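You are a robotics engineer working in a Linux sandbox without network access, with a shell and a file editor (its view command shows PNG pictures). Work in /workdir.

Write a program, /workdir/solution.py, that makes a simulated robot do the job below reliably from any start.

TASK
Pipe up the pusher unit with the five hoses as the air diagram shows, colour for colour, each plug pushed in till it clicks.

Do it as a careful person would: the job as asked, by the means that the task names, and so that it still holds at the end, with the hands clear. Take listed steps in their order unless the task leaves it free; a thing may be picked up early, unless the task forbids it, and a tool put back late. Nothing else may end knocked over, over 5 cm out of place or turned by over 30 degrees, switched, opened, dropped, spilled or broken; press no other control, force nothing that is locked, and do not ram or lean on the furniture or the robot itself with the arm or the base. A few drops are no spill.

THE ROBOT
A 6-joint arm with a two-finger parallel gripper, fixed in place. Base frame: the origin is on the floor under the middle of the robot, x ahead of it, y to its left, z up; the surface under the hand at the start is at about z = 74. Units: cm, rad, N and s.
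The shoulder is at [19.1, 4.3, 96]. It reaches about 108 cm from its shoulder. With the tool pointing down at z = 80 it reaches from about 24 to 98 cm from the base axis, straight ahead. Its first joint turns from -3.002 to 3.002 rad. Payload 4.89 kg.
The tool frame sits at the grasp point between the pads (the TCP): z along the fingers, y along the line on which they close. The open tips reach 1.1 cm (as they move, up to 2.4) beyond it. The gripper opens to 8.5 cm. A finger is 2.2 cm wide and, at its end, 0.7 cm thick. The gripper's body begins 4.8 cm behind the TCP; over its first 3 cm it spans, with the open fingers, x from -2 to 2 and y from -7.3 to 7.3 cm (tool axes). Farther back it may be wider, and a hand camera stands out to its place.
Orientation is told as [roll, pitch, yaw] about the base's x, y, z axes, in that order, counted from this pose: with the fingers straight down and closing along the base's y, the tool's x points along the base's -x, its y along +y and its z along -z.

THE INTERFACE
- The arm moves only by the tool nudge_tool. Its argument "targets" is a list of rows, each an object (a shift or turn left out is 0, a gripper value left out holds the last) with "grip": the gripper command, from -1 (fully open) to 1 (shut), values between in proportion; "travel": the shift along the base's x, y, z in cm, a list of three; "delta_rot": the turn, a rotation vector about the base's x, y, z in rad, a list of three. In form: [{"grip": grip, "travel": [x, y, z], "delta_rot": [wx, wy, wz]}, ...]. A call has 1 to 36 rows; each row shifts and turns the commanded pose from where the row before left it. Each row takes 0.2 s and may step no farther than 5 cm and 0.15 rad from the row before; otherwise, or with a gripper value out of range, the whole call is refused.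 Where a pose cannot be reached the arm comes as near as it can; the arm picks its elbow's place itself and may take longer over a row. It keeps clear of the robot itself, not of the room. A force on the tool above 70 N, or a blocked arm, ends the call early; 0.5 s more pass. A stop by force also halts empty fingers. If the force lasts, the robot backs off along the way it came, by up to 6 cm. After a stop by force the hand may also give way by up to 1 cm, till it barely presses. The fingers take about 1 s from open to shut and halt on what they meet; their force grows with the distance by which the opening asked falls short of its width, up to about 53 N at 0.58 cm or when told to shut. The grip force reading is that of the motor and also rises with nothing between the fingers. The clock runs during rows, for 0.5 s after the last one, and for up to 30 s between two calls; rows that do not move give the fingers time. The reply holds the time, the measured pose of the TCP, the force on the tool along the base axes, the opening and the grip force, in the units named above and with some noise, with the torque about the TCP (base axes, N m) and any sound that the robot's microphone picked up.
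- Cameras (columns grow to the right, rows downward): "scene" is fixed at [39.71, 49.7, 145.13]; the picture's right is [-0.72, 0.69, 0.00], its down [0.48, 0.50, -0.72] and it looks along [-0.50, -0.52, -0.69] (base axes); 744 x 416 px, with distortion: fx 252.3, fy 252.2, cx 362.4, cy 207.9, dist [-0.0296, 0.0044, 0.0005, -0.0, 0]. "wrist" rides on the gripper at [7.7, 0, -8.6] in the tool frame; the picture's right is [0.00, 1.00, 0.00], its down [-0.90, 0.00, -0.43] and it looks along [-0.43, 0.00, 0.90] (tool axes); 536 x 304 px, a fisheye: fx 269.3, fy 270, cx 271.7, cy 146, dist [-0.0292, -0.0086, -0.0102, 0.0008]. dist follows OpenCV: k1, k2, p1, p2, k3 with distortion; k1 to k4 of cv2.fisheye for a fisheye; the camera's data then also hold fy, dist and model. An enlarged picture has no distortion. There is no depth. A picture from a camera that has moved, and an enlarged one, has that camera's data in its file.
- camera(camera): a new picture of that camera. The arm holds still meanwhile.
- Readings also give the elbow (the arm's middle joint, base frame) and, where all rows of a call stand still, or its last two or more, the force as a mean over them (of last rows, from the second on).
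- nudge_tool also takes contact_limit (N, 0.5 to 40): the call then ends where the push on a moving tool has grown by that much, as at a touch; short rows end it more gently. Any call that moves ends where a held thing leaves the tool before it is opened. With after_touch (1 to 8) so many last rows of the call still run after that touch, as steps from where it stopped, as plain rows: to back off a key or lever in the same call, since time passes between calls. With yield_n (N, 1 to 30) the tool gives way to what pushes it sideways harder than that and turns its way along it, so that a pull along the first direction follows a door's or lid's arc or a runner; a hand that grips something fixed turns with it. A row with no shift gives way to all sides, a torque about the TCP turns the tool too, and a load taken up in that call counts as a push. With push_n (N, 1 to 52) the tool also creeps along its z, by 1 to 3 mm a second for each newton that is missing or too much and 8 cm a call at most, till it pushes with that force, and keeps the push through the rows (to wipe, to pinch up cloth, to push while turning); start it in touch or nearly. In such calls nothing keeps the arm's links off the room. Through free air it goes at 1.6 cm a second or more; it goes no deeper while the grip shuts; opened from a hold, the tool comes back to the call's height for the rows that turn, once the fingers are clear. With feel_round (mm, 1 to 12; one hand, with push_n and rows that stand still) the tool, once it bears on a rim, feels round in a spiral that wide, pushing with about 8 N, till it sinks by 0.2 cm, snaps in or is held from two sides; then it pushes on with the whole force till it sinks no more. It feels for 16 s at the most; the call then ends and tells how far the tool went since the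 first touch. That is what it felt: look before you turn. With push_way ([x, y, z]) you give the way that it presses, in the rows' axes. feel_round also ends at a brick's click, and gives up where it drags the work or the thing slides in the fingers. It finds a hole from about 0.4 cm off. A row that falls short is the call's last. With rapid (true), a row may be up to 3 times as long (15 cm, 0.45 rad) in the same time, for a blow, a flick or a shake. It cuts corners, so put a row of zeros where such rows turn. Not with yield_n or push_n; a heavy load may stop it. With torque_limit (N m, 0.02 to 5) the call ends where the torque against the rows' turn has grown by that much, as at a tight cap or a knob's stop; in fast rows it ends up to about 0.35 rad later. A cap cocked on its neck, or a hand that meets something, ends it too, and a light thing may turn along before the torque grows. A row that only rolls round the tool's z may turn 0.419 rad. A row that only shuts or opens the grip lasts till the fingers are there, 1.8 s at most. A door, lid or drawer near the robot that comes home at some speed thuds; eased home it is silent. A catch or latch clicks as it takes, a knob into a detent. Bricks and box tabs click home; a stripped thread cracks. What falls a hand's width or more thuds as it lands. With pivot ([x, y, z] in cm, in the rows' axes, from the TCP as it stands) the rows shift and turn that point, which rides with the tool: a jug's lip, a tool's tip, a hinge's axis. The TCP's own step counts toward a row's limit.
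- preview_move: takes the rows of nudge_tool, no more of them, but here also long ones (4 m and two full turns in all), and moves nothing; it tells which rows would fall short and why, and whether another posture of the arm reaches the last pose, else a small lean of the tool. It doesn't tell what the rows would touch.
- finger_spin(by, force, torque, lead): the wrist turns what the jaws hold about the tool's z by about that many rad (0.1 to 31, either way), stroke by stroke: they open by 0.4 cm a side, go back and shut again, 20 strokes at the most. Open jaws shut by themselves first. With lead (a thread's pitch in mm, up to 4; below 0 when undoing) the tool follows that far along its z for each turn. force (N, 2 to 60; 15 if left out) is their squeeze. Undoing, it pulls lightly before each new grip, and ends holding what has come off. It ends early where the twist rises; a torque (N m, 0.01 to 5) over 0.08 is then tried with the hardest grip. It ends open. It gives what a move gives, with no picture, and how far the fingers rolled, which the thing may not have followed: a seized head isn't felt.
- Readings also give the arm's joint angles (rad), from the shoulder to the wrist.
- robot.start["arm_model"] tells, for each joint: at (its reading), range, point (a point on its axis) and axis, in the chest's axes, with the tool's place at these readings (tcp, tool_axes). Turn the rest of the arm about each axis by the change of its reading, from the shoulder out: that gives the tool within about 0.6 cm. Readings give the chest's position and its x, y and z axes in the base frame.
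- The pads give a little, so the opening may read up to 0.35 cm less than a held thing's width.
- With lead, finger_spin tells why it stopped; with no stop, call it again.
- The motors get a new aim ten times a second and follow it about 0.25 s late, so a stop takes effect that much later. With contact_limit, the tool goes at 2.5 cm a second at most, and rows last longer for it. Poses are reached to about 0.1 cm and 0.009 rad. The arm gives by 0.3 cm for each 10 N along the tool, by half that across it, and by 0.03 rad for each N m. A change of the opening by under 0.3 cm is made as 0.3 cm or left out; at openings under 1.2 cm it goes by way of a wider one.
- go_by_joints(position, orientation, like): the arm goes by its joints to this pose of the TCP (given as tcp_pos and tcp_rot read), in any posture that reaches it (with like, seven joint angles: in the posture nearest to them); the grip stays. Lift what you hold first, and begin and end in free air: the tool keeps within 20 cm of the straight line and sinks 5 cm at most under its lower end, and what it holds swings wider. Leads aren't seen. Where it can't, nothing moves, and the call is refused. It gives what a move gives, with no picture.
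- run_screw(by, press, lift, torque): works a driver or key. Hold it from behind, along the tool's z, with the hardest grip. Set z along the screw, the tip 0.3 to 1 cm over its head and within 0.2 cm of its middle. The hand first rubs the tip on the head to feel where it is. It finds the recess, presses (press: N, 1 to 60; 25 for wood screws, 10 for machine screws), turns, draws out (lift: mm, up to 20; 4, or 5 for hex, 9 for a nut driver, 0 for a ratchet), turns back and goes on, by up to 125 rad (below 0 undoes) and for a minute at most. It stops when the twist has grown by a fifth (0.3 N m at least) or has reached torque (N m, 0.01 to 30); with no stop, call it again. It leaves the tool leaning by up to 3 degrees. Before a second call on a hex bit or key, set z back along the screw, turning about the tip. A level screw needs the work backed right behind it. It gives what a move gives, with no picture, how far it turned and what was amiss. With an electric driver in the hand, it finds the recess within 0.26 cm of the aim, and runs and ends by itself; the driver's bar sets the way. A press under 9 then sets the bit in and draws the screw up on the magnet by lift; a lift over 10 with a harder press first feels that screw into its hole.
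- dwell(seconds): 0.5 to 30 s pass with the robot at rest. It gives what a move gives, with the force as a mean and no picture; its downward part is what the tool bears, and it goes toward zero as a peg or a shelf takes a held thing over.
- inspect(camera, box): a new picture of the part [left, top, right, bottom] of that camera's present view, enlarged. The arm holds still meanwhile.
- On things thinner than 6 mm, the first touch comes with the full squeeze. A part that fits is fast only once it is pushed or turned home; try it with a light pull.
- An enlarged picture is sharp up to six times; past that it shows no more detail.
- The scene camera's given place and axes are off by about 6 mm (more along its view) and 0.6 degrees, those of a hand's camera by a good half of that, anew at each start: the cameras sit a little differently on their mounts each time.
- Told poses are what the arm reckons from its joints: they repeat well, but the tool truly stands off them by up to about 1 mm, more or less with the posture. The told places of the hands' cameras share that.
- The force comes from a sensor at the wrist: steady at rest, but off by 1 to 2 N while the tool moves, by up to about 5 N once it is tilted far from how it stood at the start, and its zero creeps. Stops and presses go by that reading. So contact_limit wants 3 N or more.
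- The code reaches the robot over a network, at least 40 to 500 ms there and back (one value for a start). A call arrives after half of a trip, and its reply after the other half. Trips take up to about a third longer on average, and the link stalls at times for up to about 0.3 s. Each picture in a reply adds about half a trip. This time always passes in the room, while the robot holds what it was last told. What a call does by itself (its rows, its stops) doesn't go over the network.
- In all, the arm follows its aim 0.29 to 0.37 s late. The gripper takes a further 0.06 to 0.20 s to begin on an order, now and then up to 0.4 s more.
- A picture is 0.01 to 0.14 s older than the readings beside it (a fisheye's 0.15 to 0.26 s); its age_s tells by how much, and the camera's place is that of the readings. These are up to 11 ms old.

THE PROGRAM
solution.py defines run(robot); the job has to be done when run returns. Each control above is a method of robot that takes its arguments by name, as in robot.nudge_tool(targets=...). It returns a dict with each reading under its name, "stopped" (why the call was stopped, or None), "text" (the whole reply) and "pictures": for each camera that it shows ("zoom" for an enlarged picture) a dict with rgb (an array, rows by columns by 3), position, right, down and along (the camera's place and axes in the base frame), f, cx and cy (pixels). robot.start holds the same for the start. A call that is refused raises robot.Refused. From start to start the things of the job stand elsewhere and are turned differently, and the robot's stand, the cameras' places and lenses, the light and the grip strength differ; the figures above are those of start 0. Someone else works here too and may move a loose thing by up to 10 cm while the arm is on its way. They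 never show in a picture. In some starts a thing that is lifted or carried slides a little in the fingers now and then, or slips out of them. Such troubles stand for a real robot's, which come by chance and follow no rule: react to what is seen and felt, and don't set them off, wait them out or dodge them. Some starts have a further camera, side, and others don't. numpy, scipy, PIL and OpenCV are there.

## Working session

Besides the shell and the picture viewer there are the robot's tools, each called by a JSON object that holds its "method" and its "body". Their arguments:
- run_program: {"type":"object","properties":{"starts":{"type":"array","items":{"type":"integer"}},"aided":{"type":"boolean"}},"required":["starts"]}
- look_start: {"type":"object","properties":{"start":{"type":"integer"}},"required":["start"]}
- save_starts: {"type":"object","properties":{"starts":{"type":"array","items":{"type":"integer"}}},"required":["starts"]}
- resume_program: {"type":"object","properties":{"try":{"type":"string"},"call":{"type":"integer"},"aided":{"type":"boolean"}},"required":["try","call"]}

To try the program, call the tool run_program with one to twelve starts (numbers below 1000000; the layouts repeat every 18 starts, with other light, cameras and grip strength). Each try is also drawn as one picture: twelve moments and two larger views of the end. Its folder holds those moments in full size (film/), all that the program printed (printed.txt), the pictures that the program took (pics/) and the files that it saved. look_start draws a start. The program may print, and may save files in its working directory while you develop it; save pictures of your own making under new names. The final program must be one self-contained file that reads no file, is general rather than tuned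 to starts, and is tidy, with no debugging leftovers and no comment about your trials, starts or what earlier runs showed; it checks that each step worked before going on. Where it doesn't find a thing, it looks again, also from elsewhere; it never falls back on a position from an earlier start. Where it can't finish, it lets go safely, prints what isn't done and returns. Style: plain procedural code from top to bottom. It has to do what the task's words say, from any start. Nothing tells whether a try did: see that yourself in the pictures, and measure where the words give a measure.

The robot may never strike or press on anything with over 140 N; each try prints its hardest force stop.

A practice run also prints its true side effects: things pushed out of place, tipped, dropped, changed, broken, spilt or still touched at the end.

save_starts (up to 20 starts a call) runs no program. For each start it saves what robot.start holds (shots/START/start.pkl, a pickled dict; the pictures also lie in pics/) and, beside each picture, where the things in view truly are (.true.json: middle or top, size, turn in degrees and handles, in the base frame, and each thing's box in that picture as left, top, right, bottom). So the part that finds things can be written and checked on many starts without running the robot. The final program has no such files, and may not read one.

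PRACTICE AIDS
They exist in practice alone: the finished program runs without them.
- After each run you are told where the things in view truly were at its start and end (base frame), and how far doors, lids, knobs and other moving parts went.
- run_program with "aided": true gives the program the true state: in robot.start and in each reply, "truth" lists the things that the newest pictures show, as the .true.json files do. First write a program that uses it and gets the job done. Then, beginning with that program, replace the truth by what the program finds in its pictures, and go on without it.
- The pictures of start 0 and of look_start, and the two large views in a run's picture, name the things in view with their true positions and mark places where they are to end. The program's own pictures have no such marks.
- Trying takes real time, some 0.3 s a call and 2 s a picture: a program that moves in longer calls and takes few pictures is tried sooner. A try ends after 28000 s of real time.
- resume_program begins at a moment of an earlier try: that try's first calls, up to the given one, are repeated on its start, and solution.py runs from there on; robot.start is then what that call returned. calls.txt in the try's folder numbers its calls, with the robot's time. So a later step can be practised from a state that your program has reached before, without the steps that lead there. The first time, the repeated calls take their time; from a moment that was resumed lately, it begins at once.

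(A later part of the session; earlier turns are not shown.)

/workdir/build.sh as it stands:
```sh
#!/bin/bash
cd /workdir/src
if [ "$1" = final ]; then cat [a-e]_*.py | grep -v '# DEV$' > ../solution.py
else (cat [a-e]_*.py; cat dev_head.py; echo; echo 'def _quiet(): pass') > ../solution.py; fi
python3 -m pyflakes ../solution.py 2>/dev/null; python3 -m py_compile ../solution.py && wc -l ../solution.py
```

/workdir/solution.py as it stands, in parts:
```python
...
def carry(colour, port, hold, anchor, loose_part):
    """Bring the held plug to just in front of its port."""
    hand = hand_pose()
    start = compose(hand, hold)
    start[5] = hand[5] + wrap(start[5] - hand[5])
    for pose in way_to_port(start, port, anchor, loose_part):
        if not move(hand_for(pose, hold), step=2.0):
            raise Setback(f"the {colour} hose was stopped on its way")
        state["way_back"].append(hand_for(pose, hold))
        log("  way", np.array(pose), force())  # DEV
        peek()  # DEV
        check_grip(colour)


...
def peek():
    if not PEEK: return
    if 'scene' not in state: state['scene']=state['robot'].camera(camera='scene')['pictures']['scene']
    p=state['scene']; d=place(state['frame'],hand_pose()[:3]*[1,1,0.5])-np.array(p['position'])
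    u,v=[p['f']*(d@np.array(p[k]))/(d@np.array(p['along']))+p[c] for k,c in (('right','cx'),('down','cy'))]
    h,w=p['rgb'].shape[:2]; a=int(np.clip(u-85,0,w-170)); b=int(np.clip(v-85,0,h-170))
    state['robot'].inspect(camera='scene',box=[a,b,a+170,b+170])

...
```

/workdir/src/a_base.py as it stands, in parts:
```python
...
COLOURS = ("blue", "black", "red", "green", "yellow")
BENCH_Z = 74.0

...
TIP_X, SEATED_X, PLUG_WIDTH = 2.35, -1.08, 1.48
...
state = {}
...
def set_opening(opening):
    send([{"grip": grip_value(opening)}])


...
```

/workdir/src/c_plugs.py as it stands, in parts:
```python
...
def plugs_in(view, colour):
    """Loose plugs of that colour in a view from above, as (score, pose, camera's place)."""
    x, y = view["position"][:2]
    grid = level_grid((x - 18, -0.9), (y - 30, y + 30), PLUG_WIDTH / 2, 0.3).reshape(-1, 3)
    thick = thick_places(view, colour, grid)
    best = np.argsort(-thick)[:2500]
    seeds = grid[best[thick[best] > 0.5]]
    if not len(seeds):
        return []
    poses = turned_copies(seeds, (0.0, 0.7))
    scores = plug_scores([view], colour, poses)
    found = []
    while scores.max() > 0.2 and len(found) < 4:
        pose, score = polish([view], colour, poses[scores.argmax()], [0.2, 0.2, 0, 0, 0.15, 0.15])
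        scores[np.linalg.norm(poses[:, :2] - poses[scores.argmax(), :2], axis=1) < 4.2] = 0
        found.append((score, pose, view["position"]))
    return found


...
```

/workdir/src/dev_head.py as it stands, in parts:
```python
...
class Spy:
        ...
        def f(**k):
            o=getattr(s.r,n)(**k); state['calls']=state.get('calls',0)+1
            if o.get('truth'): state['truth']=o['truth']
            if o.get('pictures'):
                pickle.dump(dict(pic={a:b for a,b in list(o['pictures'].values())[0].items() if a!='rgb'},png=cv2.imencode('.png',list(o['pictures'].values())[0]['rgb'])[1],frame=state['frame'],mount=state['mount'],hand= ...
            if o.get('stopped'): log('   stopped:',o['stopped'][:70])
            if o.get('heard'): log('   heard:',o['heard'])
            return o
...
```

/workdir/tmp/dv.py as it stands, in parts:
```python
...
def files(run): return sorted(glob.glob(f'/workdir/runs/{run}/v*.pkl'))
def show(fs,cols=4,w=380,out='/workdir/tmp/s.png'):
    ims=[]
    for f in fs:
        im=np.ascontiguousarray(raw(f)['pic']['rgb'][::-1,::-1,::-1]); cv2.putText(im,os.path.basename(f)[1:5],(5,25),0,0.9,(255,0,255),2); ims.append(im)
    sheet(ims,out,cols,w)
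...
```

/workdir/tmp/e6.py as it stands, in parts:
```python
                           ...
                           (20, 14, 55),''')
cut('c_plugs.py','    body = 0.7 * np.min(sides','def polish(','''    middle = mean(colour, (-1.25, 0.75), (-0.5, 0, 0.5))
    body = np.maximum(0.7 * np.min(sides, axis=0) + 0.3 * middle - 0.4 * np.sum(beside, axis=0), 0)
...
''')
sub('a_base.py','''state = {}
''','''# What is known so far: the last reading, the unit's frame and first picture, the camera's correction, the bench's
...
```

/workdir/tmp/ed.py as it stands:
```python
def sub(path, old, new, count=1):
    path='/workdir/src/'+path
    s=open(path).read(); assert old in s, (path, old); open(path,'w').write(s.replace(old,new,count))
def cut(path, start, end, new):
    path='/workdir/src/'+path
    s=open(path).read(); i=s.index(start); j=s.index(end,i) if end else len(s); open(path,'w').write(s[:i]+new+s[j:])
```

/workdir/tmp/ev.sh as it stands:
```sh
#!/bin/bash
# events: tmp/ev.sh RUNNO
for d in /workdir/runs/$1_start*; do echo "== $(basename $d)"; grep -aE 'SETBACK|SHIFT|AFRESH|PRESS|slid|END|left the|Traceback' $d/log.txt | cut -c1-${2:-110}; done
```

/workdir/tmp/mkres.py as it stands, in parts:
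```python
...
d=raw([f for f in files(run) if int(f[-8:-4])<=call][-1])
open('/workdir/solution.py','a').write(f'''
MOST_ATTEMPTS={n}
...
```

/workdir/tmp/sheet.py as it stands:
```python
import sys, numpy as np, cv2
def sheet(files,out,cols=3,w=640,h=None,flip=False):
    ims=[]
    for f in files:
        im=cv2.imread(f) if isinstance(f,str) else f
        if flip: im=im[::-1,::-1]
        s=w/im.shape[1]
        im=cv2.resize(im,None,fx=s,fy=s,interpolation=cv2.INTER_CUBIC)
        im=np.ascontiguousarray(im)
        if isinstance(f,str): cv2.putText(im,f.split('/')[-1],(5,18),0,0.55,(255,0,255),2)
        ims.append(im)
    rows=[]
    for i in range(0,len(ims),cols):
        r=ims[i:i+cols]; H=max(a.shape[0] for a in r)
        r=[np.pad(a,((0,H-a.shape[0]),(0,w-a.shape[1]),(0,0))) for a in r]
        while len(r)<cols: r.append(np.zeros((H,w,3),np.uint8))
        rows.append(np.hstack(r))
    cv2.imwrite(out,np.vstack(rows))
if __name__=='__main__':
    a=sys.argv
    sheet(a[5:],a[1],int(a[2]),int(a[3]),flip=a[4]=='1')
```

{"method": "run_program", "body": {"starts": [2,1015,1071,1066,1077,1050,1049,1065,1008,1000,1009,1016]}}

```text
start 2: the program ran to its end; ended at 787 s after 522 calls; force stops 0; side effects: none; picture: runs/025_start2/film.png
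truly, at the start (base frame, cm): blue hose middle [70.4, -30.7, 74.4]; blue hose plug middle [77.9, -15.7, 74.7], turned -26.0 degrees; blue hose plug middle [63.0, -45.7, 74.7], turned -27.0 degrees; black hose middle [55.2, -24.2, 74.4]; black hose plug middle [67.1, -12.5, 74.7], turned -45.0 degrees; black hose plug middle [43.3, -36.1, 74.7], turned -45.0 degrees; red hose middle [51.4, -46.4, 74.6]; red hose plug middle [64.7, -37.0, 74.7], turned -45.0 degrees; red hose plug middle [35.5, -50.7, 74.7], turned 96.0 degrees; green hose middle [41.3, -56.5, 74.7]; green hose plug middle [48.2, -41.3, 74.8], turned -28.0 degrees; green hose plug middle [32.7, -70.8, 74.7], turned -35.0 degrees; yellow hose middle [36.0, -74.2, 74.4]; yellow hose plug middle [50.1, -65.0, 74.7], turned -57.0 degrees; yellow hose plug middle [22.1, -83.5, 74.7], turned -57.0 degrees
truly, at the end (base frame, cm): blue hose middle [72.2, -35.6, 77.4]; blue hose plug middle [83.7, -36.0, 78.5], turned -132.0 degrees; blue hose plug middle [73.6, -46.4, 78.5], turned 48.0 degrees; black hose middle [67.7, -39.7, 77.7]; black hose plug middle [78.4, -41.3, 78.5], turned -132.0 degrees; black hose plug middle [70.4, -49.6, 78.5], turned 49.0 degrees; red hose middle [56.9, -50.6, 77.9]; red hose plug middle [67.2, -52.7, 78.5], turned -135.0 degrees; red hose plug middle [59.9, -60.4, 78.5], turned -134.0 degrees; green hose middle [52.4, -56.2, 77.6]; green hose plug middle [64.1, -56.1, 78.5], turned -131.0 degrees; green hose plug middle [53.0, -67.5, 78.5], turned 47.0 degrees; yellow hose middle [45.2, -63.3, 77.3]; yellow hose plug middle [56.7, -63.6, 78.5], turned -130.0 degrees; yellow hose plug middle [46.2, -74.2, 78.5], turned 48.0 degrees; pusher unit middle [66.4, -60.7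, 78.8], turned -134.0 degrees
Looking again: the fingers do not hold the yellow plug
All five hoses are plugged in.

start 1015: the program ran to its end; ended at 719 s after 493 calls; force stops 0; side effects: none; picture: runs/025_start1015/film.png
truly, at the start (base frame, cm): blue hose middle [74.6, -16.3, 74.4]; blue hose plug middle [88.5, -7.1, 74.7], turned -56.0 degrees; blue hose plug middle [60.6, -25.7, 74.7], turned -56.0 degrees; black hose middle [66.6, -10.5, 74.4]; black hose plug middle [78.7, 1.1, 74.7], turned -46.0 degrees; black hose plug middle [54.6, -22.1, 74.7], turned -46.0 degrees; red hose middle [59.7, -34.7, 74.4]; red hose plug middle [70.8, -22.3, 74.7], turned -37.0 degrees; red hose plug middle [47.0, -45.6, 74.7], turned -53.0 degrees; green hose middle [33.1, -42.0, 74.4]; green hose plug middle [43.4, -28.8, 74.7], turned -38.0 degrees; green hose plug middle [22.8, -55.2, 74.7], turned -38.0 degrees; yellow hose middle [45.7, -52.5, 74.4]; yellow hose plug middle [59.1, -42.5, 74.7], turned -51.0 degrees; yellow hose plug middle [32.1, -62.3, 74.7], turned -54.0 degrees
truly, at the end (base frame, cm): blue hose middle [78.6, -22.3, 77.4]; blue hose plug middle [90.1, -22.8, 78.5], turned -132.0 degrees; blue hose plug middle [79.9, -33.2, 78.5], turned 48.0 degrees; black hose middle [74.2, -26.4, 77.7]; black hose plug middle [84.8, -28.2, 78.5], turned -134.0 degrees; black hose plug middle [76.8, -36.4, 78.5], turned 48.0 degrees; red hose middle [63.4, -37.4, 77.1]; red hose plug middle [73.6, -39.6, 78.5], turned -133.0 degrees; red hose plug middle [66.2, -47.1, 78.5], turned 51.0 degrees; green hose middle [58.7, -42.9, 77.9]; green hose plug middle [70.5, -42.8, 78.5], turned -133.0 degrees; green hose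 plug middle [59.2, -54.2, 78.6], turned 40.0 degrees; yellow hose middle [51.6, -50.0, 77.5]; yellow hose plug middle [63.1, -50.3, 78.5], turned -132.0 degrees; yellow hose plug middle [52.6, -61.0, 78.5], turned 48.0 degrees; air diagram middle [82.6, -63.8, 87.3], turned -135.0 degrees
All five hoses are plugged in.

start 1071: the program ran to its end; ended at 725 s after 525 calls; force stops 0; side effects: none; picture: runs/025_start1071/film.png
truly, at the start (base frame, cm): blue hose middle [50.9, -31.7, 74.4]; blue hose plug middle [66.4, -25.3, 74.7], turned -67.0 degrees; blue hose plug middle [35.4, -38.2, 74.7], turned -67.0 degrees; black hose middle [54.7, -28.7, 74.7]; black hose plug middle [63.7, -14.5, 74.7], turned 148.0 degrees; black hose plug middle [46.6, -43.3, 74.7], turned -29.0 degrees; red hose middle [51.7, -45.5, 74.4]; red hose plug middle [64.0, -34.1, 74.7], turned -47.0 degrees; red hose plug middle [39.4, -56.9, 74.7], turned -47.0 degrees; green hose middle [19.0, -63.7, 74.4]; green hose plug middle [30.3, -51.4, 74.7], turned -42.0 degrees; green hose plug middle [7.8, -76.2, 74.7], turned -42.0 degrees; yellow hose middle [36.2, -61.6, 74.4]; yellow hose plug middle [48.4, -50.1, 74.7], turned -47.0 degrees; yellow hose plug middle [24.0, -73.1, 74.7], turned -47.0 degrees
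truly, at the end (base frame, cm): blue hose middle [59.9, -31.3, 77.6]; blue hose plug middle [71.3, -30.5, 78.5], turned -125.0 degrees; blue hose plug middle [62.4, -42.0, 78.5], turned 56.0 degrees; black hose middle [56.4, -35.3, 78.0]; black hose plug middle [66.7, -36.4, 78.5], turned -131.0 degrees; black hose plug middle [59.7, -45.5, 78.5], turned -128.0 degrees; red hose middle [46.4, -48.2, 77.4]; red hose plug middle [56.9, -49.1, 78.5], turned -126.0 degrees; red hose plug middle [50.4, -57.4, 78.5], turned 56.0 degrees; green hose middle [42.4, -54.1, 77.9]; green hose plug middle [54.1, -52.6, 78.5], turned -125.0 degrees; green hose plug middle [44.4, -65.3, 78.5], turned 53.0 degrees; yellow hose middle [36.2, -62.0, 77.5]; yellow hose plug middle [47.7, -60.9, 78.5], turned -124.0 degrees; yellow hose plug middle [38.5, -72.8, 78.5], turned 54.0 degrees; pusher unit middle [57.0, -57.0, 78.8], turned -128.0 degrees
Looking again: the yellow plug is not where it was seen
All five hoses are plugged in.

start 1066: the program ran to its end; ended at 763 s after 507 calls; force stops 0; side effects: none; picture: runs/025_start1066/film.png
truly, at the start (base frame, cm): blue hose middle [67.0, -25.5, 74.9]; blue hose plug middle [80.2, -15.2, 74.7], turned -51.0 degrees; blue hose plug middle [52.8, -34.5, 75.7], turned 113.0 degrees; black hose middle [56.2, -10.0, 74.4]; black hose plug middle [68.6, 1.3, 74.7], turned -47.0 degrees; black hose plug middle [43.9, -21.3, 74.7], turned -47.0 degrees; red hose middle [54.2, -36.0, 74.4]; red hose plug middle [65.0, -23.2, 74.7], turned -40.0 degrees; red hose plug middle [43.5, -48.9, 74.7], turned -40.0 degrees; green hose middle [32.1, -43.1, 74.4]; green hose plug middle [44.0, -31.3, 74.7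], turned -45.0 degrees; green hose plug middle [20.3, -54.9, 74.7], turned -45.0 degrees; yellow hose middle [49.2, -41.8, 74.8]; yellow hose plug middle [55.4, -26.3, 74.7], turned -18.0 degrees; yellow hose plug middle [40.7, -56.2, 74.7], turned -37.0 degrees
truly, at the end (base frame, cm): blue hose middle [72.1, -17.6, 77.6]; blue hose plug middle [83.5, -18.4, 78.5], turned -135.0 degrees; blue hose plug middle [73.2, -28.6, 78.5], turned -138.0 degrees; black hose middle [67.6, -21.7, 77.7]; black hose plug middle [78.2, -23.7, 78.5], turned -135.0 degrees; black hose plug middle [69.9, -31.7, 78.5], turned 47.0 degrees; red hose middle [56.5, -32.5, 77.7]; red hose plug middle [66.8, -34.9, 78.5], turned -135.0 degrees; red hose plug middle [59.2, -42.2, 78.5], turned 47.0 degrees; green hose middle [51.8, -37.9, 77.4]; green hose plug middle [63.5, -38.0, 78.5], turned -132.0 degrees; green hose plug middle [52.1, -49.2, 78.5], turned 47.0 degrees; yellow hose middle [44.7, -44.5, 78.0]; yellow hose plug middle [56.0, -45.4, 78.5], turned -136.0 degrees; yellow hose plug middle [45.3, -55.8, 78.5], turned -135.0 degrees; pusher unit middle [65.7, -42.7, 78.8], turned -136.0 degrees
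All five hoses are plugged in.

start 1077: the program ran to its end; ended at 827 s after 506 calls; force stops 0; side effects: none; picture: runs/025_start1077/film.png
truly, at the start (base frame, cm): blue hose middle [45.4, -28.2, 74.4]; blue hose plug middle [55.9, -15.3, 74.7], turned -36.0 degrees; blue hose plug middle [33.7, -40.2, 74.7], turned -47.0 degrees; black hose middle [53.8, -24.6, 74.4]; black hose plug middle [63.7, -11.0, 74.7], turned -35.0 degrees; black hose plug middle [44.2, -38.3, 74.7], turned -35.0 degrees; red hose middle [48.4, -46.6, 74.4]; red hose plug middle [60.9, -35.4, 74.7], turned -48.0 degrees; red hose plug middle [35.9, -57.8, 74.7], turned -48.0 degrees; green hose middle [20.5, -59.5, 74.4]; green hose plug middle [32.7, -48.1, 74.7], turned -47.0 degrees; green hose plug middle [8.4, -71.1, 74.7], turned -47.0 degrees; yellow hose middle [24.3, -64.2, 74.4]; yellow hose plug middle [35.4, -51.6, 74.7], turned -41.0 degrees; yellow hose plug middle [13.3, -76.8, 74.7], turned -41.0 degrees; pusher unit middle [52.3, -56.3, 78.8], turned -138.0 degrees
truly, at the end (base frame, cm): blue hose middle [59.7, -31.6, 77.4]; blue hose plug middle [71.1, -32.8, 78.5], turned -135.0 degrees; blue hose plug middle [60.3, -42.5, 78.5], turned 46.0 degrees; black hose middle [55.0, -35.3, 77.7]; black hose plug middle [65.5, -37.7, 78.5], turned -137.0 degrees; black hose plug middle [57.0, -45.5, 78.5], turned 47.0 degrees; red hose middle [43.5, -45.7, 77.5]; red hose plug middle [53.6, -48.5, 78.5], turned -136.0 degrees; red hose plug middle [45.7, -55.5, 78.5], turned 46.0 degrees; green hose middle [38.6, -50.9, 77.9]; green hose plug middle [50.3, -51.5, 78.5], turned -138.0 degrees; green hose plug middle [38.4, -62.2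, 78.5], turned 43.0 degrees; yellow hose middle [31.0, -57.6, 77.5]; yellow hose plug middle [42.5, -58.6, 78.5], turned -136.0 degrees; yellow hose plug middle [31.4, -68.6, 78.5], turned 44.0 degrees; pusher unit middle [52.3, -56.3, 78.8], turned -138.0 degrees
All five hoses are plugged in.

start 1050: the program ran to its end; ended at 869 s after 628 calls; force stops 0; side effects: none; picture: runs/025_start1050/film.png
truly, at the start (base frame, cm): blue hose middle [70.8, -28.2, 74.4]; blue hose plug middle [83.4, -17.3, 74.7], turned -49.0 degrees; blue hose plug middle [58.2, -39.3, 74.7], turned -49.0 degrees; black hose middle [74.7, -19.1, 74.4]; black hose plug middle [88.2, -9.2, 74.7], turned -54.0 degrees; black hose plug middle [61.2, -29.0, 74.7], turned -54.0 degrees; red hose middle [51.8, -54.7, 74.4]; red hose plug middle [63.8, -43.0, 74.7], turned -46.0 degrees; red hose plug middle [39.8, -66.4, 74.7], turned -46.0 degrees; green hose middle [29.8, -52.0, 74.4]; green hose plug middle [40.5, -39.1, 74.7], turned -40.0 degrees; green hose plug middle [19.1, -64.9, 74.7], turned -40.0 degrees; yellow hose middle [36.4, -64.1, 74.4]; yellow hose plug middle [45.6, -50.1, 74.7], turned -33.0 degrees; yellow hose plug middle [27.3, -78.1, 74.7], turned -33.0 degrees
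truly, at the end (base frame, cm): blue hose middle [77.7, -32.1, 77.5]; blue hose plug middle [89.1, -33.6, 78.5], turned -137.0 degrees; blue hose plug middle [78.0, -43.0, 78.5], turned 43.0 degrees; black hose middle [72.9, -35.7, 77.8]; black hose plug middle [83.4, -38.4, 78.5], turned -139.0 degrees; black hose plug middle [74.6, -45.9, 78.5], turned 42.0 degrees; red hose middle [61.1, -45.6, 77.4]; red hose plug middle [71.2, -48.7, 78.5], turned -138.0 degrees; red hose plug middle [63.0, -55.5, 78.5], turned 44.0 degrees; green hose middle [56.0, -50.7, 77.9]; green hose plug middle [67.7, -51.7, 78.5], turned -140.0 degrees; green hose plug middle [55.5, -62.0, 78.5], turned 41.0 degrees; yellow hose middle [48.2, -57.1, 77.5]; yellow hose plug middle [59.6, -58.4, 78.5], turned -137.0 degrees; yellow hose plug middle [48.2, -68.1, 78.5], turned 42.0 degrees; pusher unit middle [69.5, -56.5, 78.8], turned -140.0 degrees
Looking again: the fingers do not get down beside the blue plug
Looking again: the fingers do not hold the red plug
Looking again: the yellow hose was stopped on its way
Looking again: the green hose was stopped on its way
All five hoses are plugged in.

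start 1049: the program ran to its end; ended at 850 s after 547 calls; force stops 0; side effects: none; picture: runs/025_start1049/film.png
truly, at the start (base frame, cm): blue hose middle [66.6, -16.8, 74.4]; blue hose plug middle [78.1, -4.6, 74.7], turned -43.0 degrees; blue hose plug middle [55.2, -29.1, 74.7], turned -43.0 degrees; black hose middle [61.8, -9.1, 74.4]; black hose plug middle [74.9, 1.3, 74.7], turned -51.0 degrees; black hose plug middle [48.8, -19.6, 74.7], turned -51.0 degrees; red hose middle [50.8, -36.0, 74.4]; red hose plug middle [61.8, -23.3, 74.7], turned -41.0 degrees; red hose plug middle [39.9, -48.7, 74.7], turned -41.0 degrees; green hose middle [32.0, -39.0, 74.4]; green hose plug middle [43.9, -27.2, 74.7], turned -45.0 degrees; green hose plug middle [20.2, -50.8, 74.7], turned -45.0 degrees; yellow hose middle [34.1, -49.5, 74.4]; yellow hose plug middle [46.4, -38.2, 74.7], turned -47.0 degrees; yellow hose plug middle [21.9, -61.0, 74.7], turned -47.0 degrees; pusher unit middle [57.9, -46.0, 78.8], turned -128.0 degrees
truly, at the end (base frame, cm): blue hose middle [60.9, -20.5, 77.4]; blue hose plug middle [72.3, -19.6, 78.5], turned -126.0 degrees; blue hose plug middle [63.4, -31.1, 78.5], turned 55.0 degrees; black hose middle [56.9, -25.0, 77.7]; black hose plug middle [67.7, -25.5, 78.5], turned -127.0 degrees; black hose plug middle [60.6, -34.6, 78.5], turned 55.0 degrees; red hose middle [47.5, -37.2, 77.1]; red hose plug middle [57.9, -38.1, 78.5], turned -127.0 degrees; red hose plug middle [51.4, -46.4, 78.5], turned 56.0 degrees; green hose middle [43.4, -43.1, 77.9]; green hose plug middle [55.1, -41.7, 78.5], turned -126.0 degrees; green hose plug middle [45.2, -54.3, 78.5], turned 51.0 degrees; yellow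 hose middle [37.1, -51.0, 77.5]; yellow hose plug middle [48.6, -50.0, 78.5], turned -126.0 degrees; yellow hose plug middle [39.4, -61.8, 78.5], turned 54.0 degrees; pusher unit middle [57.9, -46.0, 78.8], turned -128.0 degrees
Looking again: the yellow plug does not lie properly in the fingers
All five hoses are plugged in.

start 1065: the program ran to its end; ended at 824 s after 572 calls; force stops 0; side effects: none; picture: runs/025_start1065/film.png
truly, at the start (base frame, cm): blue hose middle [62.9, -32.4, 74.4]; blue hose plug middle [70.8, -17.6, 74.7], turned -26.0 degrees; blue hose plug middle [53.7, -46.4, 74.8], turned -36.0 degrees; black hose middle [55.2, -18.5, 74.4]; black hose plug middle [66.3, -6.0, 74.7], turned -41.0 degrees; black hose plug middle [44.1, -31.1, 74.7], turned -41.0 degrees; red hose middle [48.8, -47.3, 74.5]; red hose plug middle [61.9, -36.9, 74.8], turned -60.0 degrees; red hose plug middle [36.7, -58.8, 74.7], turned -43.0 degrees; green hose middle [20.0, -53.7, 74.4]; green hose plug middle [31.9, -42.0, 74.7], turned -45.0 degrees; green hose plug middle [8.1, -65.5, 74.7], turned -45.0 degrees; yellow hose middle [29.0, -49.5, 74.4]; yellow hose plug middle [37.4, -35.0, 74.7], turned -30.0 degrees; yellow hose plug middle [20.7, -64.0, 74.7], turned -30.0 degrees
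truly, at the end (base frame, cm): blue hose middle [56.3, -31.1, 77.4]; blue hose plug middle [67.8, -31.4, 78.5], turned -131.0 degrees; blue hose plug middle [57.8, -41.9, 78.5], turned 50.0 degrees; black hose middle [52.0, -35.3, 77.7]; black hose plug middle [62.6, -36.9, 78.5], turned -133.0 degrees; black hose plug middle [54.7, -45.2, 78.5], turned 49.0 degrees; red hose middle [41.3, -46.4, 77.4]; red hose plug middle [51.6, -48.5, 78.5], turned -132.0 degrees; red hose plug middle [44.3, -56.1, 78.5], turned 49.0 degrees; green hose middle [36.7, -52.0, 77.9]; green hose plug middle [48.5, -51.7, 78.5], turned -133.0 degrees; green hose plug middle [37.5, -63.3, 78.5], turned 46.0 degrees; yellow hose middle [29.7, -59.3, 77.4]; yellow hose plug middle [41.2, -59.3, 78.5], turned -131.0 degrees; yellow hose plug middle [30.9, -70.2, 78.5], turned 48.0 degrees; air diagram middle [60.8, -69.0, 87.3], turned -135.0 degrees
Looking again: the yellow plug has slid too far in the fingers
All five hoses are plugged in.

start 1008: the program ran to its end; ended at 1092 s after 647 calls; force stops 0; side effects: none; picture: runs/025_start1008/film.png
truly, at the start (base frame, cm): blue hose middle [71.0, -16.7, 74.4]; blue hose plug middle [83.7, -5.7, 74.7], turned -49.0 degrees; blue hose plug middle [58.4, -27.7, 74.7], turned -49.0 degrees; black hose middle [64.4, -12.1, 74.4]; black hose plug middle [75.1, 0.8, 74.7], turned -39.0 degrees; black hose plug middle [53.8, -25.1, 74.7], turned -39.0 degrees; red hose middle [61.7, -37.1, 74.5]; red hose plug middle [73.5, -25.2, 74.7], turned -49.0 degrees; red hose plug middle [51.5, -50.3, 74.8], turned -41.0 degrees; green hose middle [36.0, -42.7, 74.4]; green hose plug middle [46.7, -29.8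, 74.7], turned -39.0 degrees; green hose plug middle [25.4, -55.7, 74.7], turned -39.0 degrees; yellow hose middle [50.4, -48.5, 74.4]; yellow hose plug middle [64.0, -38.8, 74.7], turned -52.0 degrees; yellow hose plug middle [36.1, -57.3, 74.7], turned -61.0 degrees
truly, at the end (base frame, cm): blue hose middle [71.1, -20.2, 77.5]; blue hose plug middle [82.5, -20.7, 78.5], turned -132.0 degrees; blue hose plug middle [72.4, -31.0, 78.5], turned 48.0 degrees; black hose middle [66.6, -24.2, 77.7]; black hose plug middle [77.3, -26.0, 78.5], turned -134.0 degrees; black hose plug middle [69.2, -34.2, 78.5], turned 48.0 degrees; red hose middle [56.0, -34.9, 78.0]; red hose plug middle [66.0, -37.3, 78.5], turned 44.0 degrees; red hose plug middle [58.6, -44.8, 78.5], turned 46.0 degrees; green hose middle [51.1, -40.6, 77.8]; green hose plug middle [62.8, -40.6, 78.5], turned -132.0 degrees; green hose plug middle [51.6, -51.9, 78.5], turned 47.0 degrees; yellow hose middle [43.9, -47.7, 77.4]; yellow hose plug middle [55.4, -48.0, 78.5], turned -132.0 degrees; yellow hose plug middle [44.9, -58.7, 78.5], turned 47.0 degrees; pusher unit middle [65.1, -45.2, 78.8], turned -135.0 degrees
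Looking again: the fingers do not get down beside the blue plug
Looking again: the fingers do not get down beside the yellow plug
Looking again: the black hose was stopped on its way
All five hoses are plugged in.

start 1000: the program ran to its end; ended at 817 s after 538 calls; force stops 0; side effects: none; picture: runs/025_start1000/film.png
truly, at the start (base frame, cm): blue hose middle [79.3, -25.0, 74.4]; blue hose plug middle [91.0, -13.1, 74.7], turned -43.0 degrees; blue hose plug middle [67.1, -36.6, 74.7], turned -48.0 degrees; black hose middle [77.3, -6.9, 74.4]; black hose plug middle [89.1, 4.6, 74.7], turned -37.0 degrees; black hose plug middle [63.1, -15.6, 74.7], turned -65.0 degrees; red hose middle [72.8, -33.8, 74.5]; red hose plug middle [83.1, -20.5, 74.8], turned -43.0 degrees; red hose plug middle [61.7, -46.4, 74.7], turned -44.0 degrees; green hose middle [50.2, -44.6, 74.4]; green hose plug middle [59.9, -31.0, 74.7], turned -35.0 degrees; green hose plug middle [40.5, -58.3, 74.7], turned -35.0 degrees; yellow hose middle [39.8, -49.6, 74.4]; yellow hose plug middle [48.9, -35.5, 74.7], turned -33.0 degrees; yellow hose plug middle [30.8, -63.7, 74.7], turned -33.0 degrees
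truly, at the end (base frame, cm): blue hose middle [78.7, -21.2, 77.4]; blue hose plug middle [90.1, -21.0, 78.5], turned -129.0 degrees; blue hose plug middle [80.6, -32.0, 78.5], turned 52.0 degrees; black hose middle [74.5, -25.6, 77.7]; black hose plug middle [85.2, -26.7, 78.5], turned -129.0 degrees; black hose plug middle [77.6, -35.4, 78.5], turned 52.0 degrees; red hose middle [64.2, -37.1, 77.2]; red hose plug middle [74.6, -38.6, 78.5], turned -130.0 degrees; red hose plug middle [67.6, -46.6, 78.5], turned 53.0 degrees; green hose middle [59.9, -42.8, 77.6]; green hose plug middle [71.6, -42.1, 78.5], turned -129.0 degrees; green hose plug middle [61.1, -54.1, 78.5], turned 51.0 degrees; yellow hose middle [53.1, -50.3, 77.9]; yellow hose plug middle [64.7, -50.0, 78.5], turned -130.0 degrees; yellow hose plug middle [54.8, -61.2, 78.5], turned 50.0 degrees; pusher unit middle [74.2, -46.6, 78.8], turned -131.0 degrees
Looking again: the fingers do not get down beside the red plug
All five hoses are plugged in.

start 1009: the program ran to its end; ended at 848 s after 581 calls; force stops 0; side effects: none; picture: runs/025_start1009/film.png
truly, at the start (base frame, cm): blue hose middle [67.7, -13.1, 74.4]; blue hose plug middle [78.6, -0.4, 74.7], turned -40.0 degrees; blue hose plug middle [56.8, -25.9, 74.7], turned -40.0 degrees; black hose middle [50.1, -19.2, 74.4]; black hose plug middle [63.3, -8.8, 74.7], turned -52.0 degrees; black hose plug middle [37.0, -29.6, 74.7], turned -52.0 degrees; red hose middle [54.0, -31.4, 74.4]; red hose plug middle [65.0, -18.7, 74.7], turned -41.0 degrees; red hose plug middle [43.1, -44.1, 74.7], turned -41.0 degrees; green hose middle [38.6, -41.8, 74.4]; green hose plug middle [47.4, -27.5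, 74.7], turned -33.0 degrees; green hose plug middle [30.1, -56.2, 74.7], turned -32.0 degrees; yellow hose middle [32.5, -54.8, 74.8]; yellow hose plug middle [48.6, -50.5, 74.7], turned 100.0 degrees; yellow hose plug middle [17.9, -62.5, 74.7], turned -56.0 degrees
truly, at the end (base frame, cm): blue hose middle [60.9, -22.8, 77.4]; blue hose plug middle [72.3, -22.0, 78.5], turned -126.0 degrees; blue hose plug middle [63.3, -33.3, 78.5], turned 55.0 degrees; black hose middle [56.9, -27.4, 77.7]; black hose plug middle [67.7, -27.9, 78.5], turned -127.0 degrees; black hose plug middle [60.6, -37.0, 78.5], turned 55.0 degrees; red hose middle [47.4, -39.5, 77.4]; red hose plug middle [57.9, -40.5, 78.5], turned -127.0 degrees; red hose plug middle [51.4, -48.8, 78.5], turned 55.0 degrees; green hose middle [43.4, -45.4, 77.9]; green hose plug middle [55.1, -44.1, 78.5], turned -126.0 degrees; green hose plug middle [45.3, -56.7, 78.5], turned 49.0 degrees; yellow hose middle [37.2, -53.3, 77.8]; yellow hose plug middle [48.6, -52.4, 78.5], turned 51.0 degrees; yellow hose plug middle [39.4, -64.2, 78.5], turned 52.0 degrees; pusher unit middle [57.9, -48.4, 78.8], turned -128.0 degrees
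Looking again: the fingers do not get down beside the red plug
Looking again: the fingers do not hold the yellow plug
All five hoses are plugged in.

start 1016: the program ran to its end; ended at 892 s after 608 calls; force stops 0; side effects: none; picture: runs/025_start1016/film.png
truly, at the start (base frame, cm): blue hose middle [70.0, -12.9, 74.5]; blue hose plug middle [84.3, -4.2, 74.7], turned -57.0 degrees; blue hose plug middle [55.2, -20.6, 74.8], turned -72.0 degrees; black hose middle [61.4, -15.2, 74.4]; black hose plug middle [70.6, -1.2, 74.7], turned -33.0 degrees; black hose plug middle [52.3, -29.3, 74.7], turned -33.0 degrees; red hose middle [52.6, -29.4, 75.3]; red hose plug middle [56.7, -13.4, 74.9], turned -33.0 degrees; red hose plug middle [45.1, -44.2, 74.7], turned -35.0 degrees; green hose middle [29.4, -40.6, 74.4]; green hose plug middle [42.1, -29.7, 74.7], turned -49.0 degrees; green hose plug middle [16.7, -51.6, 74.7], turned -49.0 degrees; yellow hose middle [31.3, -46.9, 74.4]; yellow hose plug middle [45.0, -37.3, 74.7], turned -55.0 degrees; yellow hose plug middle [17.7, -56.6, 74.7], turned -55.0 degrees
truly, at the end (base frame, cm): blue hose middle [63.6, -18.4, 77.4]; blue hose plug middle [75.0, -19.0, 78.5], turned -132.0 degrees; blue hose plug middle [64.8, -29.2, 78.5], turned 53.0 degrees; black hose middle [59.1, -22.4, 77.7]; black hose plug middle [69.7, -24.2, 78.5], turned -134.0 degrees; black hose plug middle [61.5, -32.4, 78.5], turned 49.0 degrees; red hose middle [48.2, -33.4, 77.3]; red hose plug middle [58.4, -35.6, 78.5], turned -134.0 degrees; red hose plug middle [51.0, -43.1, 78.5], turned 48.0 degrees; green hose middle [43.5, -38.8, 77.9]; green hose plug middle [55.2, -38.8, 78.5],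 turned -133.0 degrees; green hose plug middle [43.9, -50.2, 78.5], turned 43.0 degrees; yellow hose middle [36.2, -45.9, 77.5]; yellow hose plug middle [47.7, -46.2, 78.5], turned -132.0 degrees; yellow hose plug middle [37.3, -56.9, 78.5], turned 48.0 degrees; pusher unit middle [57.5, -43.4, 78.8], turned -135.0 degrees
Looking again: the yellow plug has slid too far in the fingers
Looking again: the fingers do not get down beside the yellow plug
All five hoses are plugged in.
```

```bash
cd /workdir; tmp/ev.sh 025 100 | grep -v 'slid?' | grep -v AFRESH; python tmp/pf.py 2>/dev/null | head -3; cat tmp/pf.py
```

```text
== 025_start1000
[87 138s] SETBACK the fingers do not get down beside the red plug
[99 159s] SHIFT red [-20.016, 10.99, 2.55, 0.0, 0.0, -1.183] to [-23.625, 6.636, 3.0, 0.0, 0.0, -0.9
[538 817s] END 10 setbacks 2
== 025_start1008
[85 146s] SETBACK the fingers do not get down beside the blue plug
[97 169s] SHIFT blue [-18.497, 31.535, 2.55, 0.0, 0.0, -1.223] to [-22.418, 27.587, 3.0, 0.0, 0.0, -
[226 383s] SETBACK the fingers do not get down beside the yellow plug
[238 407s] SHIFT yellow [-10.638, -12.673, 2.55, 0.0, 0.0, -1.887] to [-17.265, -19.511, 3.0, 0.0, 0
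[258 448s] SHIFT yellow [-23.999, -12.206, 2.55, 0.0, 0.0, -0.724] to [-15.72, -4.723, 3.0, 0.0, 0.0
[465 783s]    stopped: stopped in row 2: the held thing left the tool; the commanded pose is 
[465 785s] SETBACK the black hose was stopped on its way
[530 895s] SHIFT red [-7.244, 4.588, 2.55, 0.0, 0.0, 1.537] to [-18.565, 4.588, 3.0, 0.0, 0.0, 1.537
[647 1091s] END 10 setbacks 8
== 025_start1009
[88 131s] SETBACK the fingers do not get down beside the red plug
[100 150s] SHIFT red [-12.24, 13.259, 2.55, 0.0, 0.0, 1.434] to [-16.277, 11.244, 3.0, 0.0, 0.0, 1.6
[382 556s] SHIFT yellow [-13.853, -16.877, 2.55, 0.0, 0.0, -1.487] to [-15.839, -20.221, 3.0, 0.0, 0
[418 616s] SETBACK the fingers do not hold the yellow plug
[426 631s] SHIFT yellow [-16.305, -9.941, 2.55, 0.0, 0.0, -1.39] to [-21.565, -16.317, 3.0, 0.0, 0.0
[581 847s] END 10 setbacks 5
== 025_start1015
[493 718s] END 10 setbacks 0
== 025_start1016
[148 215s] SETBACK the yellow plug has slid too far in the fingers
[214 328s] SHIFT black [-24.511, 19.747, 2.55, 0.0, 0.0, 0.054] to [-16.942, 7.069, 3.0, 0.0, 0.0, 0
[327 490s] SETBACK the fingers do not get down beside the yellow plug
[339 510s] SHIFT yellow [-17.092, -26.209, 2.55, 0.0, 0.0, 1.571] to [-21.32, -22.635, 3.0, 0.0, 0.0
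[454 680s] SHIFT red [-24.549, 0.869, 2.55, 0.0, 0.0, -0.281] to [-15.824, 12.261, 3.0, 0.0, 0.0, -1
[608 892s] END 10 setbacks 5
== 025_start1049
[284 440s] SETBACK the yellow plug does not lie properly in the fingers
[388 605s] SHIFT black [-25.013, 15.636, 2.55, 0.0, 0.0, -0.243] to [-14.223, 28.539, 3.0, 0.0, 0.0,
[547 849s] END 10 setbacks 2
== 025_start1050
[91 131s] SETBACK the fingers do not get down beside the blue plug
[103 150s] SHIFT blue [-19.858, 13.879, 2.55, 0.0, 0.0, 1.358] to [-23.856, 18.586, 3.0, 0.0, 0.0, 1
[215 310s] SETBACK the fingers do not hold the red plug
[227 329s] SHIFT red [-15.37, -10.244, 2.55, 0.0, 0.0, 1.71] to [-20.946, -5.411, 3.0, 0.0, 0.0, 1.3
[302 440s]    stopped: stopped in row 1: the held thing left the tool; the commanded pose is 
[302 441s] SETBACK the yellow hose was stopped on its way
[518 725s]    stopped: stopped in row 2: the held thing left the tool; the commanded pose is 
[518 726s] SETBACK the green hose was stopped on its way
[628 868s] END 10 setbacks 6
== 025_start1065
[315 452s] SETBACK the yellow plug has slid too far in the fingers
[329 480s] SHIFT yellow [-17.456, -6.45, 2.55, 0.0, 0.0, -1.272] to [-21.169, -9.582, 3.0, 0.0, 0.0,
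[572 824s] END 10 setbacks 2
== 025_start1066
[507 763s] END 10 setbacks 0
== 025_start1071
[36 63s] SETBACK the yellow plug is not where it was seen
[525 724s] END 10 setbacks 1
== 025_start1077
[506 826s] END 10 setbacks 0
== 025_start2
[87 139s] SETBACK the fingers do not hold the yellow plug
[99 160s] SHIFT yellow [-13.917, -21.79, 2.55, 0.0, 0.0, 1.722] to [-19.26, -16.256, 3.0, 0.0, 0.0, 
[522 786s] END 10 setbacks 2
import sys,re,ast
for run in sys.argv[1:]:
    out=[];peak=0;lat=0;n=0;hs=[]
    for l in open(f'/workdir/runs/{run}/log.txt'):
        m=re.search(r'push (\S+) (\[.*?\]) ',l)
        if m:
            f=ast.literal_eval(m[2]); peak=max(peak,-f[0]); lat=max(lat,abs(f[1]),abs(f[2]))
        m=re.search(r'eased (\S+)',l)
        if m: out.append(f'{peak:.0f}/{lat:.0f}/{m[1]}'); peak=lat=0
        m=re.search(r'held (\[.*?\]) (\S+)',l)
        if m: hs.append(float(m[2]))
    print(run,' '.join(out),'minshare',min(hs) if hs else None)
```

```bash
cd /workdir; for s in "1016 120 148" "1049 265 284" "1065 295 315" "1071 30 36"; do set -- $s; echo == $1; awk -F'[][ ]' -v a=$2 -v b=$3 '$2>=a && $2<=b' runs/025_start$1/log.txt | grep -aE 'held|slid|grasp|NEXT|located|fitted|SETB|AFRESH' | cut -c1-170; done; python - <<'E'
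import sys; sys.path.insert(0,'tmp')
from dv import *
fs=[]
for r,a,b in (('1016',136,148),('1049',274,284),('1065',303,315),('1071',33,36)):
    g=[f for f in files('025_start'+r) if a<=int(f[-8:-4])<=b]; fs+=g[-3:]
show(fs,6,260)
E
```

```text
== 1016
[128 182s] NEXT yellow port 7 side 1 tries 0
[132 193s]   located [-9.286, -4.506, 0.51, 0.0, 0.078, 1.373] 0.997
[132 193s]   fitted [-9.312, -4.454, 0.696, 0.102, 0.04, 1.389] 1.0
[139 204s] grasp [-9.435, -4.917, 2.55, 0.0, 0.0, 1.396] short -0.043 expected [0.463, 0.013, -1.769, 0.085, 0.005, 0.004]
[142 207s] held [0.443, 0.073, -1.744, -0.001, 0.013, 0.0] 1.0 expected [0.457, 0.0, -1.769, 0.0, 0.005, -0.0]
[147 215s] slid? [0.313, 0.026, -1.761, 0.261, 0.025, -0.001] 0.528
[148 215s] held [0.07, -0.002, -1.872, 0.278, -0.184, 0.005] 0.898 expected [0.443, 0.073, -1.744, -0.0, 0.013, 0.0]
[148 215s] SETBACK the yellow plug has slid too far in the fingers
== 1049
[268 416s]   located [-18.564, -0.402, 0.921, 0.0, 0.152, 1.52] 0.998
[268 416s]   fitted [-18.523, -0.356, 0.833, 0.287, 0.025, 1.553] 0.888
[276 430s] grasp [-18.543, -0.84, 2.55, 0.0, 0.0, 1.557] short 0.455 expected [0.458, -0.027, -2.263, 0.268, -0.004, 0.0]
[277 432s] AFRESH [-22.536, -0.333, 0.74, 0.0, 0.0, 1.557] 0.388
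[283 440s] slid? [0.429, 0.0, -1.797, 0.0, 0.005, 0.0] 0.0
[284 440s] held [-0.684, 0.057, -1.8, 0.016, -0.005, -0.001] 0.19 expected [0.429, 0.0, -1.797, -0.0, 0.005, -0.0]
[284 440s] SETBACK the yellow plug does not lie properly in the fingers
== 1065
[298 428s]   located [-18.743, 0.102, 0.967, 0.0, 0.395, 1.604] 0.861
[298 428s]   fitted [-18.765, 0.042, 1.292, -0.08, 0.263, 1.673] 0.885
[306 441s] grasp [-18.705, -0.062, 3.033, 0.0, 0.217, 1.683] short 0.214 expected [0.466, -0.004, -2.014, -0.199, 0.001, -0.0]
[309 444s] held [0.38, 0.08, -2.066, -0.201, -0.019, 0.001] 0.6 expected [0.469, 0.0, -2.055, -0.0, 0.001, -0.0]
[314 452s] slid? [0.369, 0.116, -2.058, 0.253, -0.019, 0.001] 0.553
[315 452s] held [0.03, 0.104, -2.115, -0.241, -0.243, 0.005] 0.64 expected [0.38, 0.08, -2.066, -0.0, -0.019, 0.001]
[315 452s] SETBACK the yellow plug has slid too far in the fingers
== 1071
[32 48s] NEXT yellow port 7 side 1 tries 0
[36 63s]   located [4.213, 63.04, -1.878, 0.0, 0.002, 2.862] 0.266
[36 63s] SETBACK the yellow plug is not where it was seen
```

View /workdir/tmp/s.png

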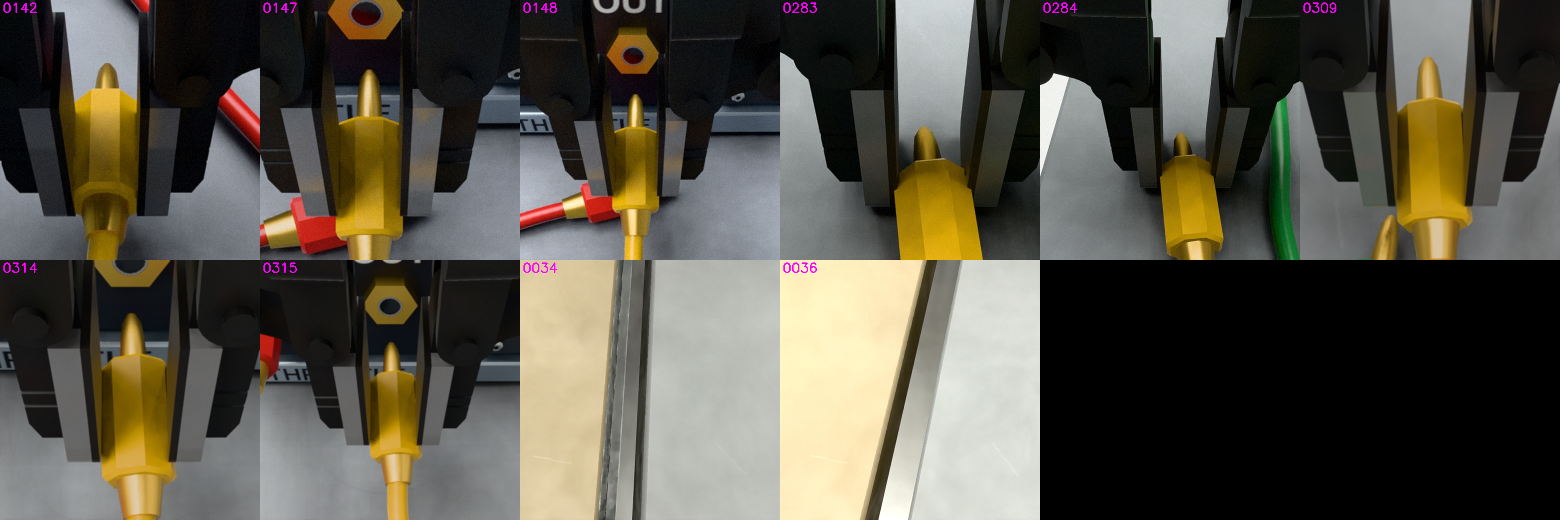

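```bash
cd /workdir; for s in "025_start1008 465" "025_start1050 302" "025_start1050 518" "018_start126 532" "018_start127 816"; do set -- $s; echo == $1; awk -F'[][ ]' -v b=$2 '$2>=b-9 && $2<=b' runs/$1/log.txt | grep -aE 'held|grasp|way|stopped|heard' | cut -c1-100; done; python - <<'E'
import sys; sys.path.insert(0,'/workdir/tmp')
from ed import *
sub('c_plugs.py','(y - 30, y + 30), PLUG_WIDTH','np.clip((y - 30, y + 30), -BENCH_Y, BENCH_Y), PLUG_WIDTH')
sub('a_base.py','BENCH_Z = 74.0','BENCH_Z, BENCH_Y = 74.0, 56.0  # the bench\'s height, and how far it reaches to either side of the unit')
E
python tmp/mkres.py 018_start128 569 4; python - <<'E'
s=open('/workdir/solution.py').read()
s=s.replace('''        peek()  # DEV
''','''        if pose[2]>20 and not state.get('dropped'):
            state['dropped']=1; set_opening(3); set_opening(0)
''')
open('/workdir/solution.py','w').write(s)
E
```

```text
== 025_start1008
[461 779s] grasp [-23.737, 30.388, 2.55, 0.0, 0.0, 2.005] short -0.029 expected [0.451, -0.006, -1.7
[464 783s] held [0.636, -0.055, -1.777, 0.234, 0.027, 0.001] 0.755 expected [0.451, -0.0, -1.78, -0.
[465 783s]    stopped: stopped in row 2: the held thing left the tool; the commanded pose is 
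[465 785s] SETBACK the black hose was stopped on its way
== 025_start1050
[297 435s] grasp [-16.181, -14.506, 2.55, 0.0, 0.0, 1.796] short -0.024 expected [0.465, -0.035, -1.
[300 438s] held [0.493, -0.047, -1.785, 0.007, 0.014, -0.001] 1.0 expected [0.463, -0.0, -1.798, 0.0
[301 440s]   way [-16.264, -14.049, 6.6, 0.0, 0.0, 1.797] [-0.728, 0.223, 0.3]
[302 440s]    stopped: stopped in row 1: the held thing left the tool; the commanded pose is 
[302 441s] SETBACK the yellow hose was stopped on its way
== 025_start1050
[514 722s] grasp [-28.213, -11.402, 2.55, 0.0, 0.0, 1.759] short 0.026 expected [0.451, -0.012, -1.8
[517 725s] held [0.417, -0.088, -1.846, 0.019, 0.012, -0.003] 1.0 expected [0.451, -0.0, -1.848, -0.
[518 725s]    stopped: stopped in row 2: the held thing left the tool; the commanded pose is 
[518 726s] SETBACK the green hose was stopped on its way
== 018_start126
[530 973s] grasp [-16.982, -35.221, 2.55, 0.0, 0.0, -1.461] short 0.068 expected [0.443, 0.034, -1.8
[532 975s]    stopped: stopped in row 4: the held thing left the tool; the commanded pose is 
== 018_start127
[816 1227s]    stopped: stopped in row 1: the held thing left the tool; the commanded pose is 
1441 ../solution.py
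{7: 'yellow', 9: 'yellow', 5: 'green', 2: 'blue', 0: 'blue', 3: 'black', 1: 'black', 8: 'green'}
```

{"method": "resume_program", "body": {"try": "018_start128", "call": 569}}

```text
start 128: the program ran to its end; ended at 1090 s after 134 calls; force stops 0; side effects: none; picture: runs/026_start128/film.png
truly, at the start (base frame, cm): blue hose middle [70.4, -30.7, 74.4]; blue hose plug middle [77.9, -15.7, 74.7], turned -26.0 degrees; blue hose plug middle [63.0, -45.7, 74.7], turned -27.0 degrees; black hose middle [55.2, -24.2, 74.4]; black hose plug middle [67.1, -12.5, 74.7], turned -45.0 degrees; black hose plug middle [43.3, -36.1, 74.7], turned -45.0 degrees; red hose middle [51.4, -46.4, 74.6]; red hose plug middle [64.7, -37.0, 74.7], turned -45.0 degrees; red hose plug middle [35.5, -50.7, 74.7], turned 96.0 degrees; green hose middle [41.3, -56.5, 74.7]; green hose plug middle [48.2, -41.3, 74.8], turned -28.0 degrees; green hose plug middle [32.7, -70.8, 74.7], turned -35.0 degrees; yellow hose middle [36.0, -74.2, 74.4]; yellow hose plug middle [50.1, -65.0, 74.7], turned -57.0 degrees; yellow hose plug middle [22.1, -83.5, 74.7], turned -57.0 degrees
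truly, at the end (base frame, cm): blue hose middle [72.2, -35.6, 77.4]; blue hose plug middle [83.6, -36.0, 78.5], turned -132.0 degrees; blue hose plug middle [73.6, -46.4, 78.5], turned 48.0 degrees; black hose middle [67.8, -39.7, 77.7]; black hose plug middle [78.4, -41.4, 78.5], turned -133.0 degrees; black hose plug middle [70.4, -49.7, 78.5], turned 49.0 degrees; red hose middle [57.6, -50.1, 78.4]; red hose plug middle [67.3, -52.8, 78.5], turned 46.0 degrees; red hose plug middle [59.9, -60.4, 78.5], turned -137.0 degrees; green hose middle [52.4, -56.1, 77.9]; green hose plug middle [64.1, -56.1, 78.5], turned 45.0 degrees; green hose plug middle [52.9, -67.5, 78.5], turned 45.0 degrees; yellow hose middle [45.2, -63.3, 77.5]; yellow hose plug middle [56.7, -63.5, 78.5], turned -131.0 degrees; yellow hose plug middle [46.3, -74.3, 78.5], turned 48.0 degrees; pusher unit middle [66.4, -60.7, 78.8], turned -134.0 degrees
Looking again: the fingers do not hold the red plug
```

```bash
cd /workdir; ./build.sh >/dev/null; python tmp/pf.py $(cd runs; ls -d 013_* 016_* 018_* 025_*) | python -c "
import sys,numpy as np
rows=[]
for l in sys.stdin:
    w=l.split(); p=[float(x.split('/')[0]) for x in w[1:-2]]; lat=[float(x.split('/')[1]) for x in w[1:-2]]; d=[float(x.split('/')[2]) for x in w[1:-2]]
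    rows.append((max(p),np.median(p),max(lat),min(d),max(d),len(p),w[0]))
for r in sorted(rows)[::-1][:12]: print(r)
print(sorted(int(r[1]) for r in rows)); print([(r[6],r[5]) for r in rows if r[5]!=10])
"; grep -a "unit \[" runs/0{16,18,25}_*/log.txt | awk -F'[][]' '{split($4,a,","); if (a[1]>0.12||a[1]<-0.12||a[2]>0.12||a[2]<-0.12) print}' | cut -c1-120; grep -a "unit \[" runs/0{16,18,25}_*/log.txt | awk '{print $NF}' | sort -n | head -5
```

```text
(39.0, np.float64(26.0), 5.0, 1.29, 1.51, 10, '018_start134')
(39.0, np.float64(23.0), 5.0, 1.29, 1.44, 10, '018_start126')
(39.0, np.float64(23.0), 4.0, 1.24, 1.84, 11, '018_start160')
(38.0, np.float64(29.0), 7.0, 1.26, 1.59, 10, '016_start120')
(37.0, np.float64(20.5), 4.0, 1.25, 1.42, 10, '025_start1008')
(36.0, np.float64(25.0), 5.0, 1.2, 1.46, 10, '016_start119')
(36.0, np.float64(24.5), 5.0, 1.21, 1.4, 10, '016_start117')
(36.0, np.float64(23.5), 5.0, 1.27, 1.44, 10, '025_start1050')
(36.0, np.float64(22.5), 5.0, 1.23, 1.46, 10, '013_start18')
(36.0, np.float64(22.0), 5.0, 1.28, 1.43, 10, '018_start123')
(36.0, np.float64(22.0), 4.0, 1.19, 1.42, 10, '013_start16')
(35.0, np.float64(25.0), 7.0, 1.29, 2.05, 11, '018_start127')
[19, 20, 20, 20, 21, 21, 21, 22, 22, 22, 22, 22, 22, 22, 23, 23, 23, 23, 23, 23, 23, 23, 23, 23, 23, 23, 23, 24, 24, 24, 24, 24, 25, 25, 25, 25, 25, 25, 26, 26, 26, 28, 29]
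[('016_start116', 8), ('018_start127', 11), ('018_start128', 9), ('018_start160', 11)]
runs/016_start120/log.txt:[511 658s] unit [0.25, -0.05, 0.0, 0.0, 0.0, 0.0] 0.993
runs/016_start120/log.txt:[513 661s] unit [-0.25, 0.1, 0.0, 0.0, 0.0, -0.002] 0.991
runs/018_start160/log.txt:[334 469s] unit [0.251, -0.048, 0.0, 0.0, 0.0, 0.014] 0.992
0.979
0.98
0.981
0.982
0.982
```

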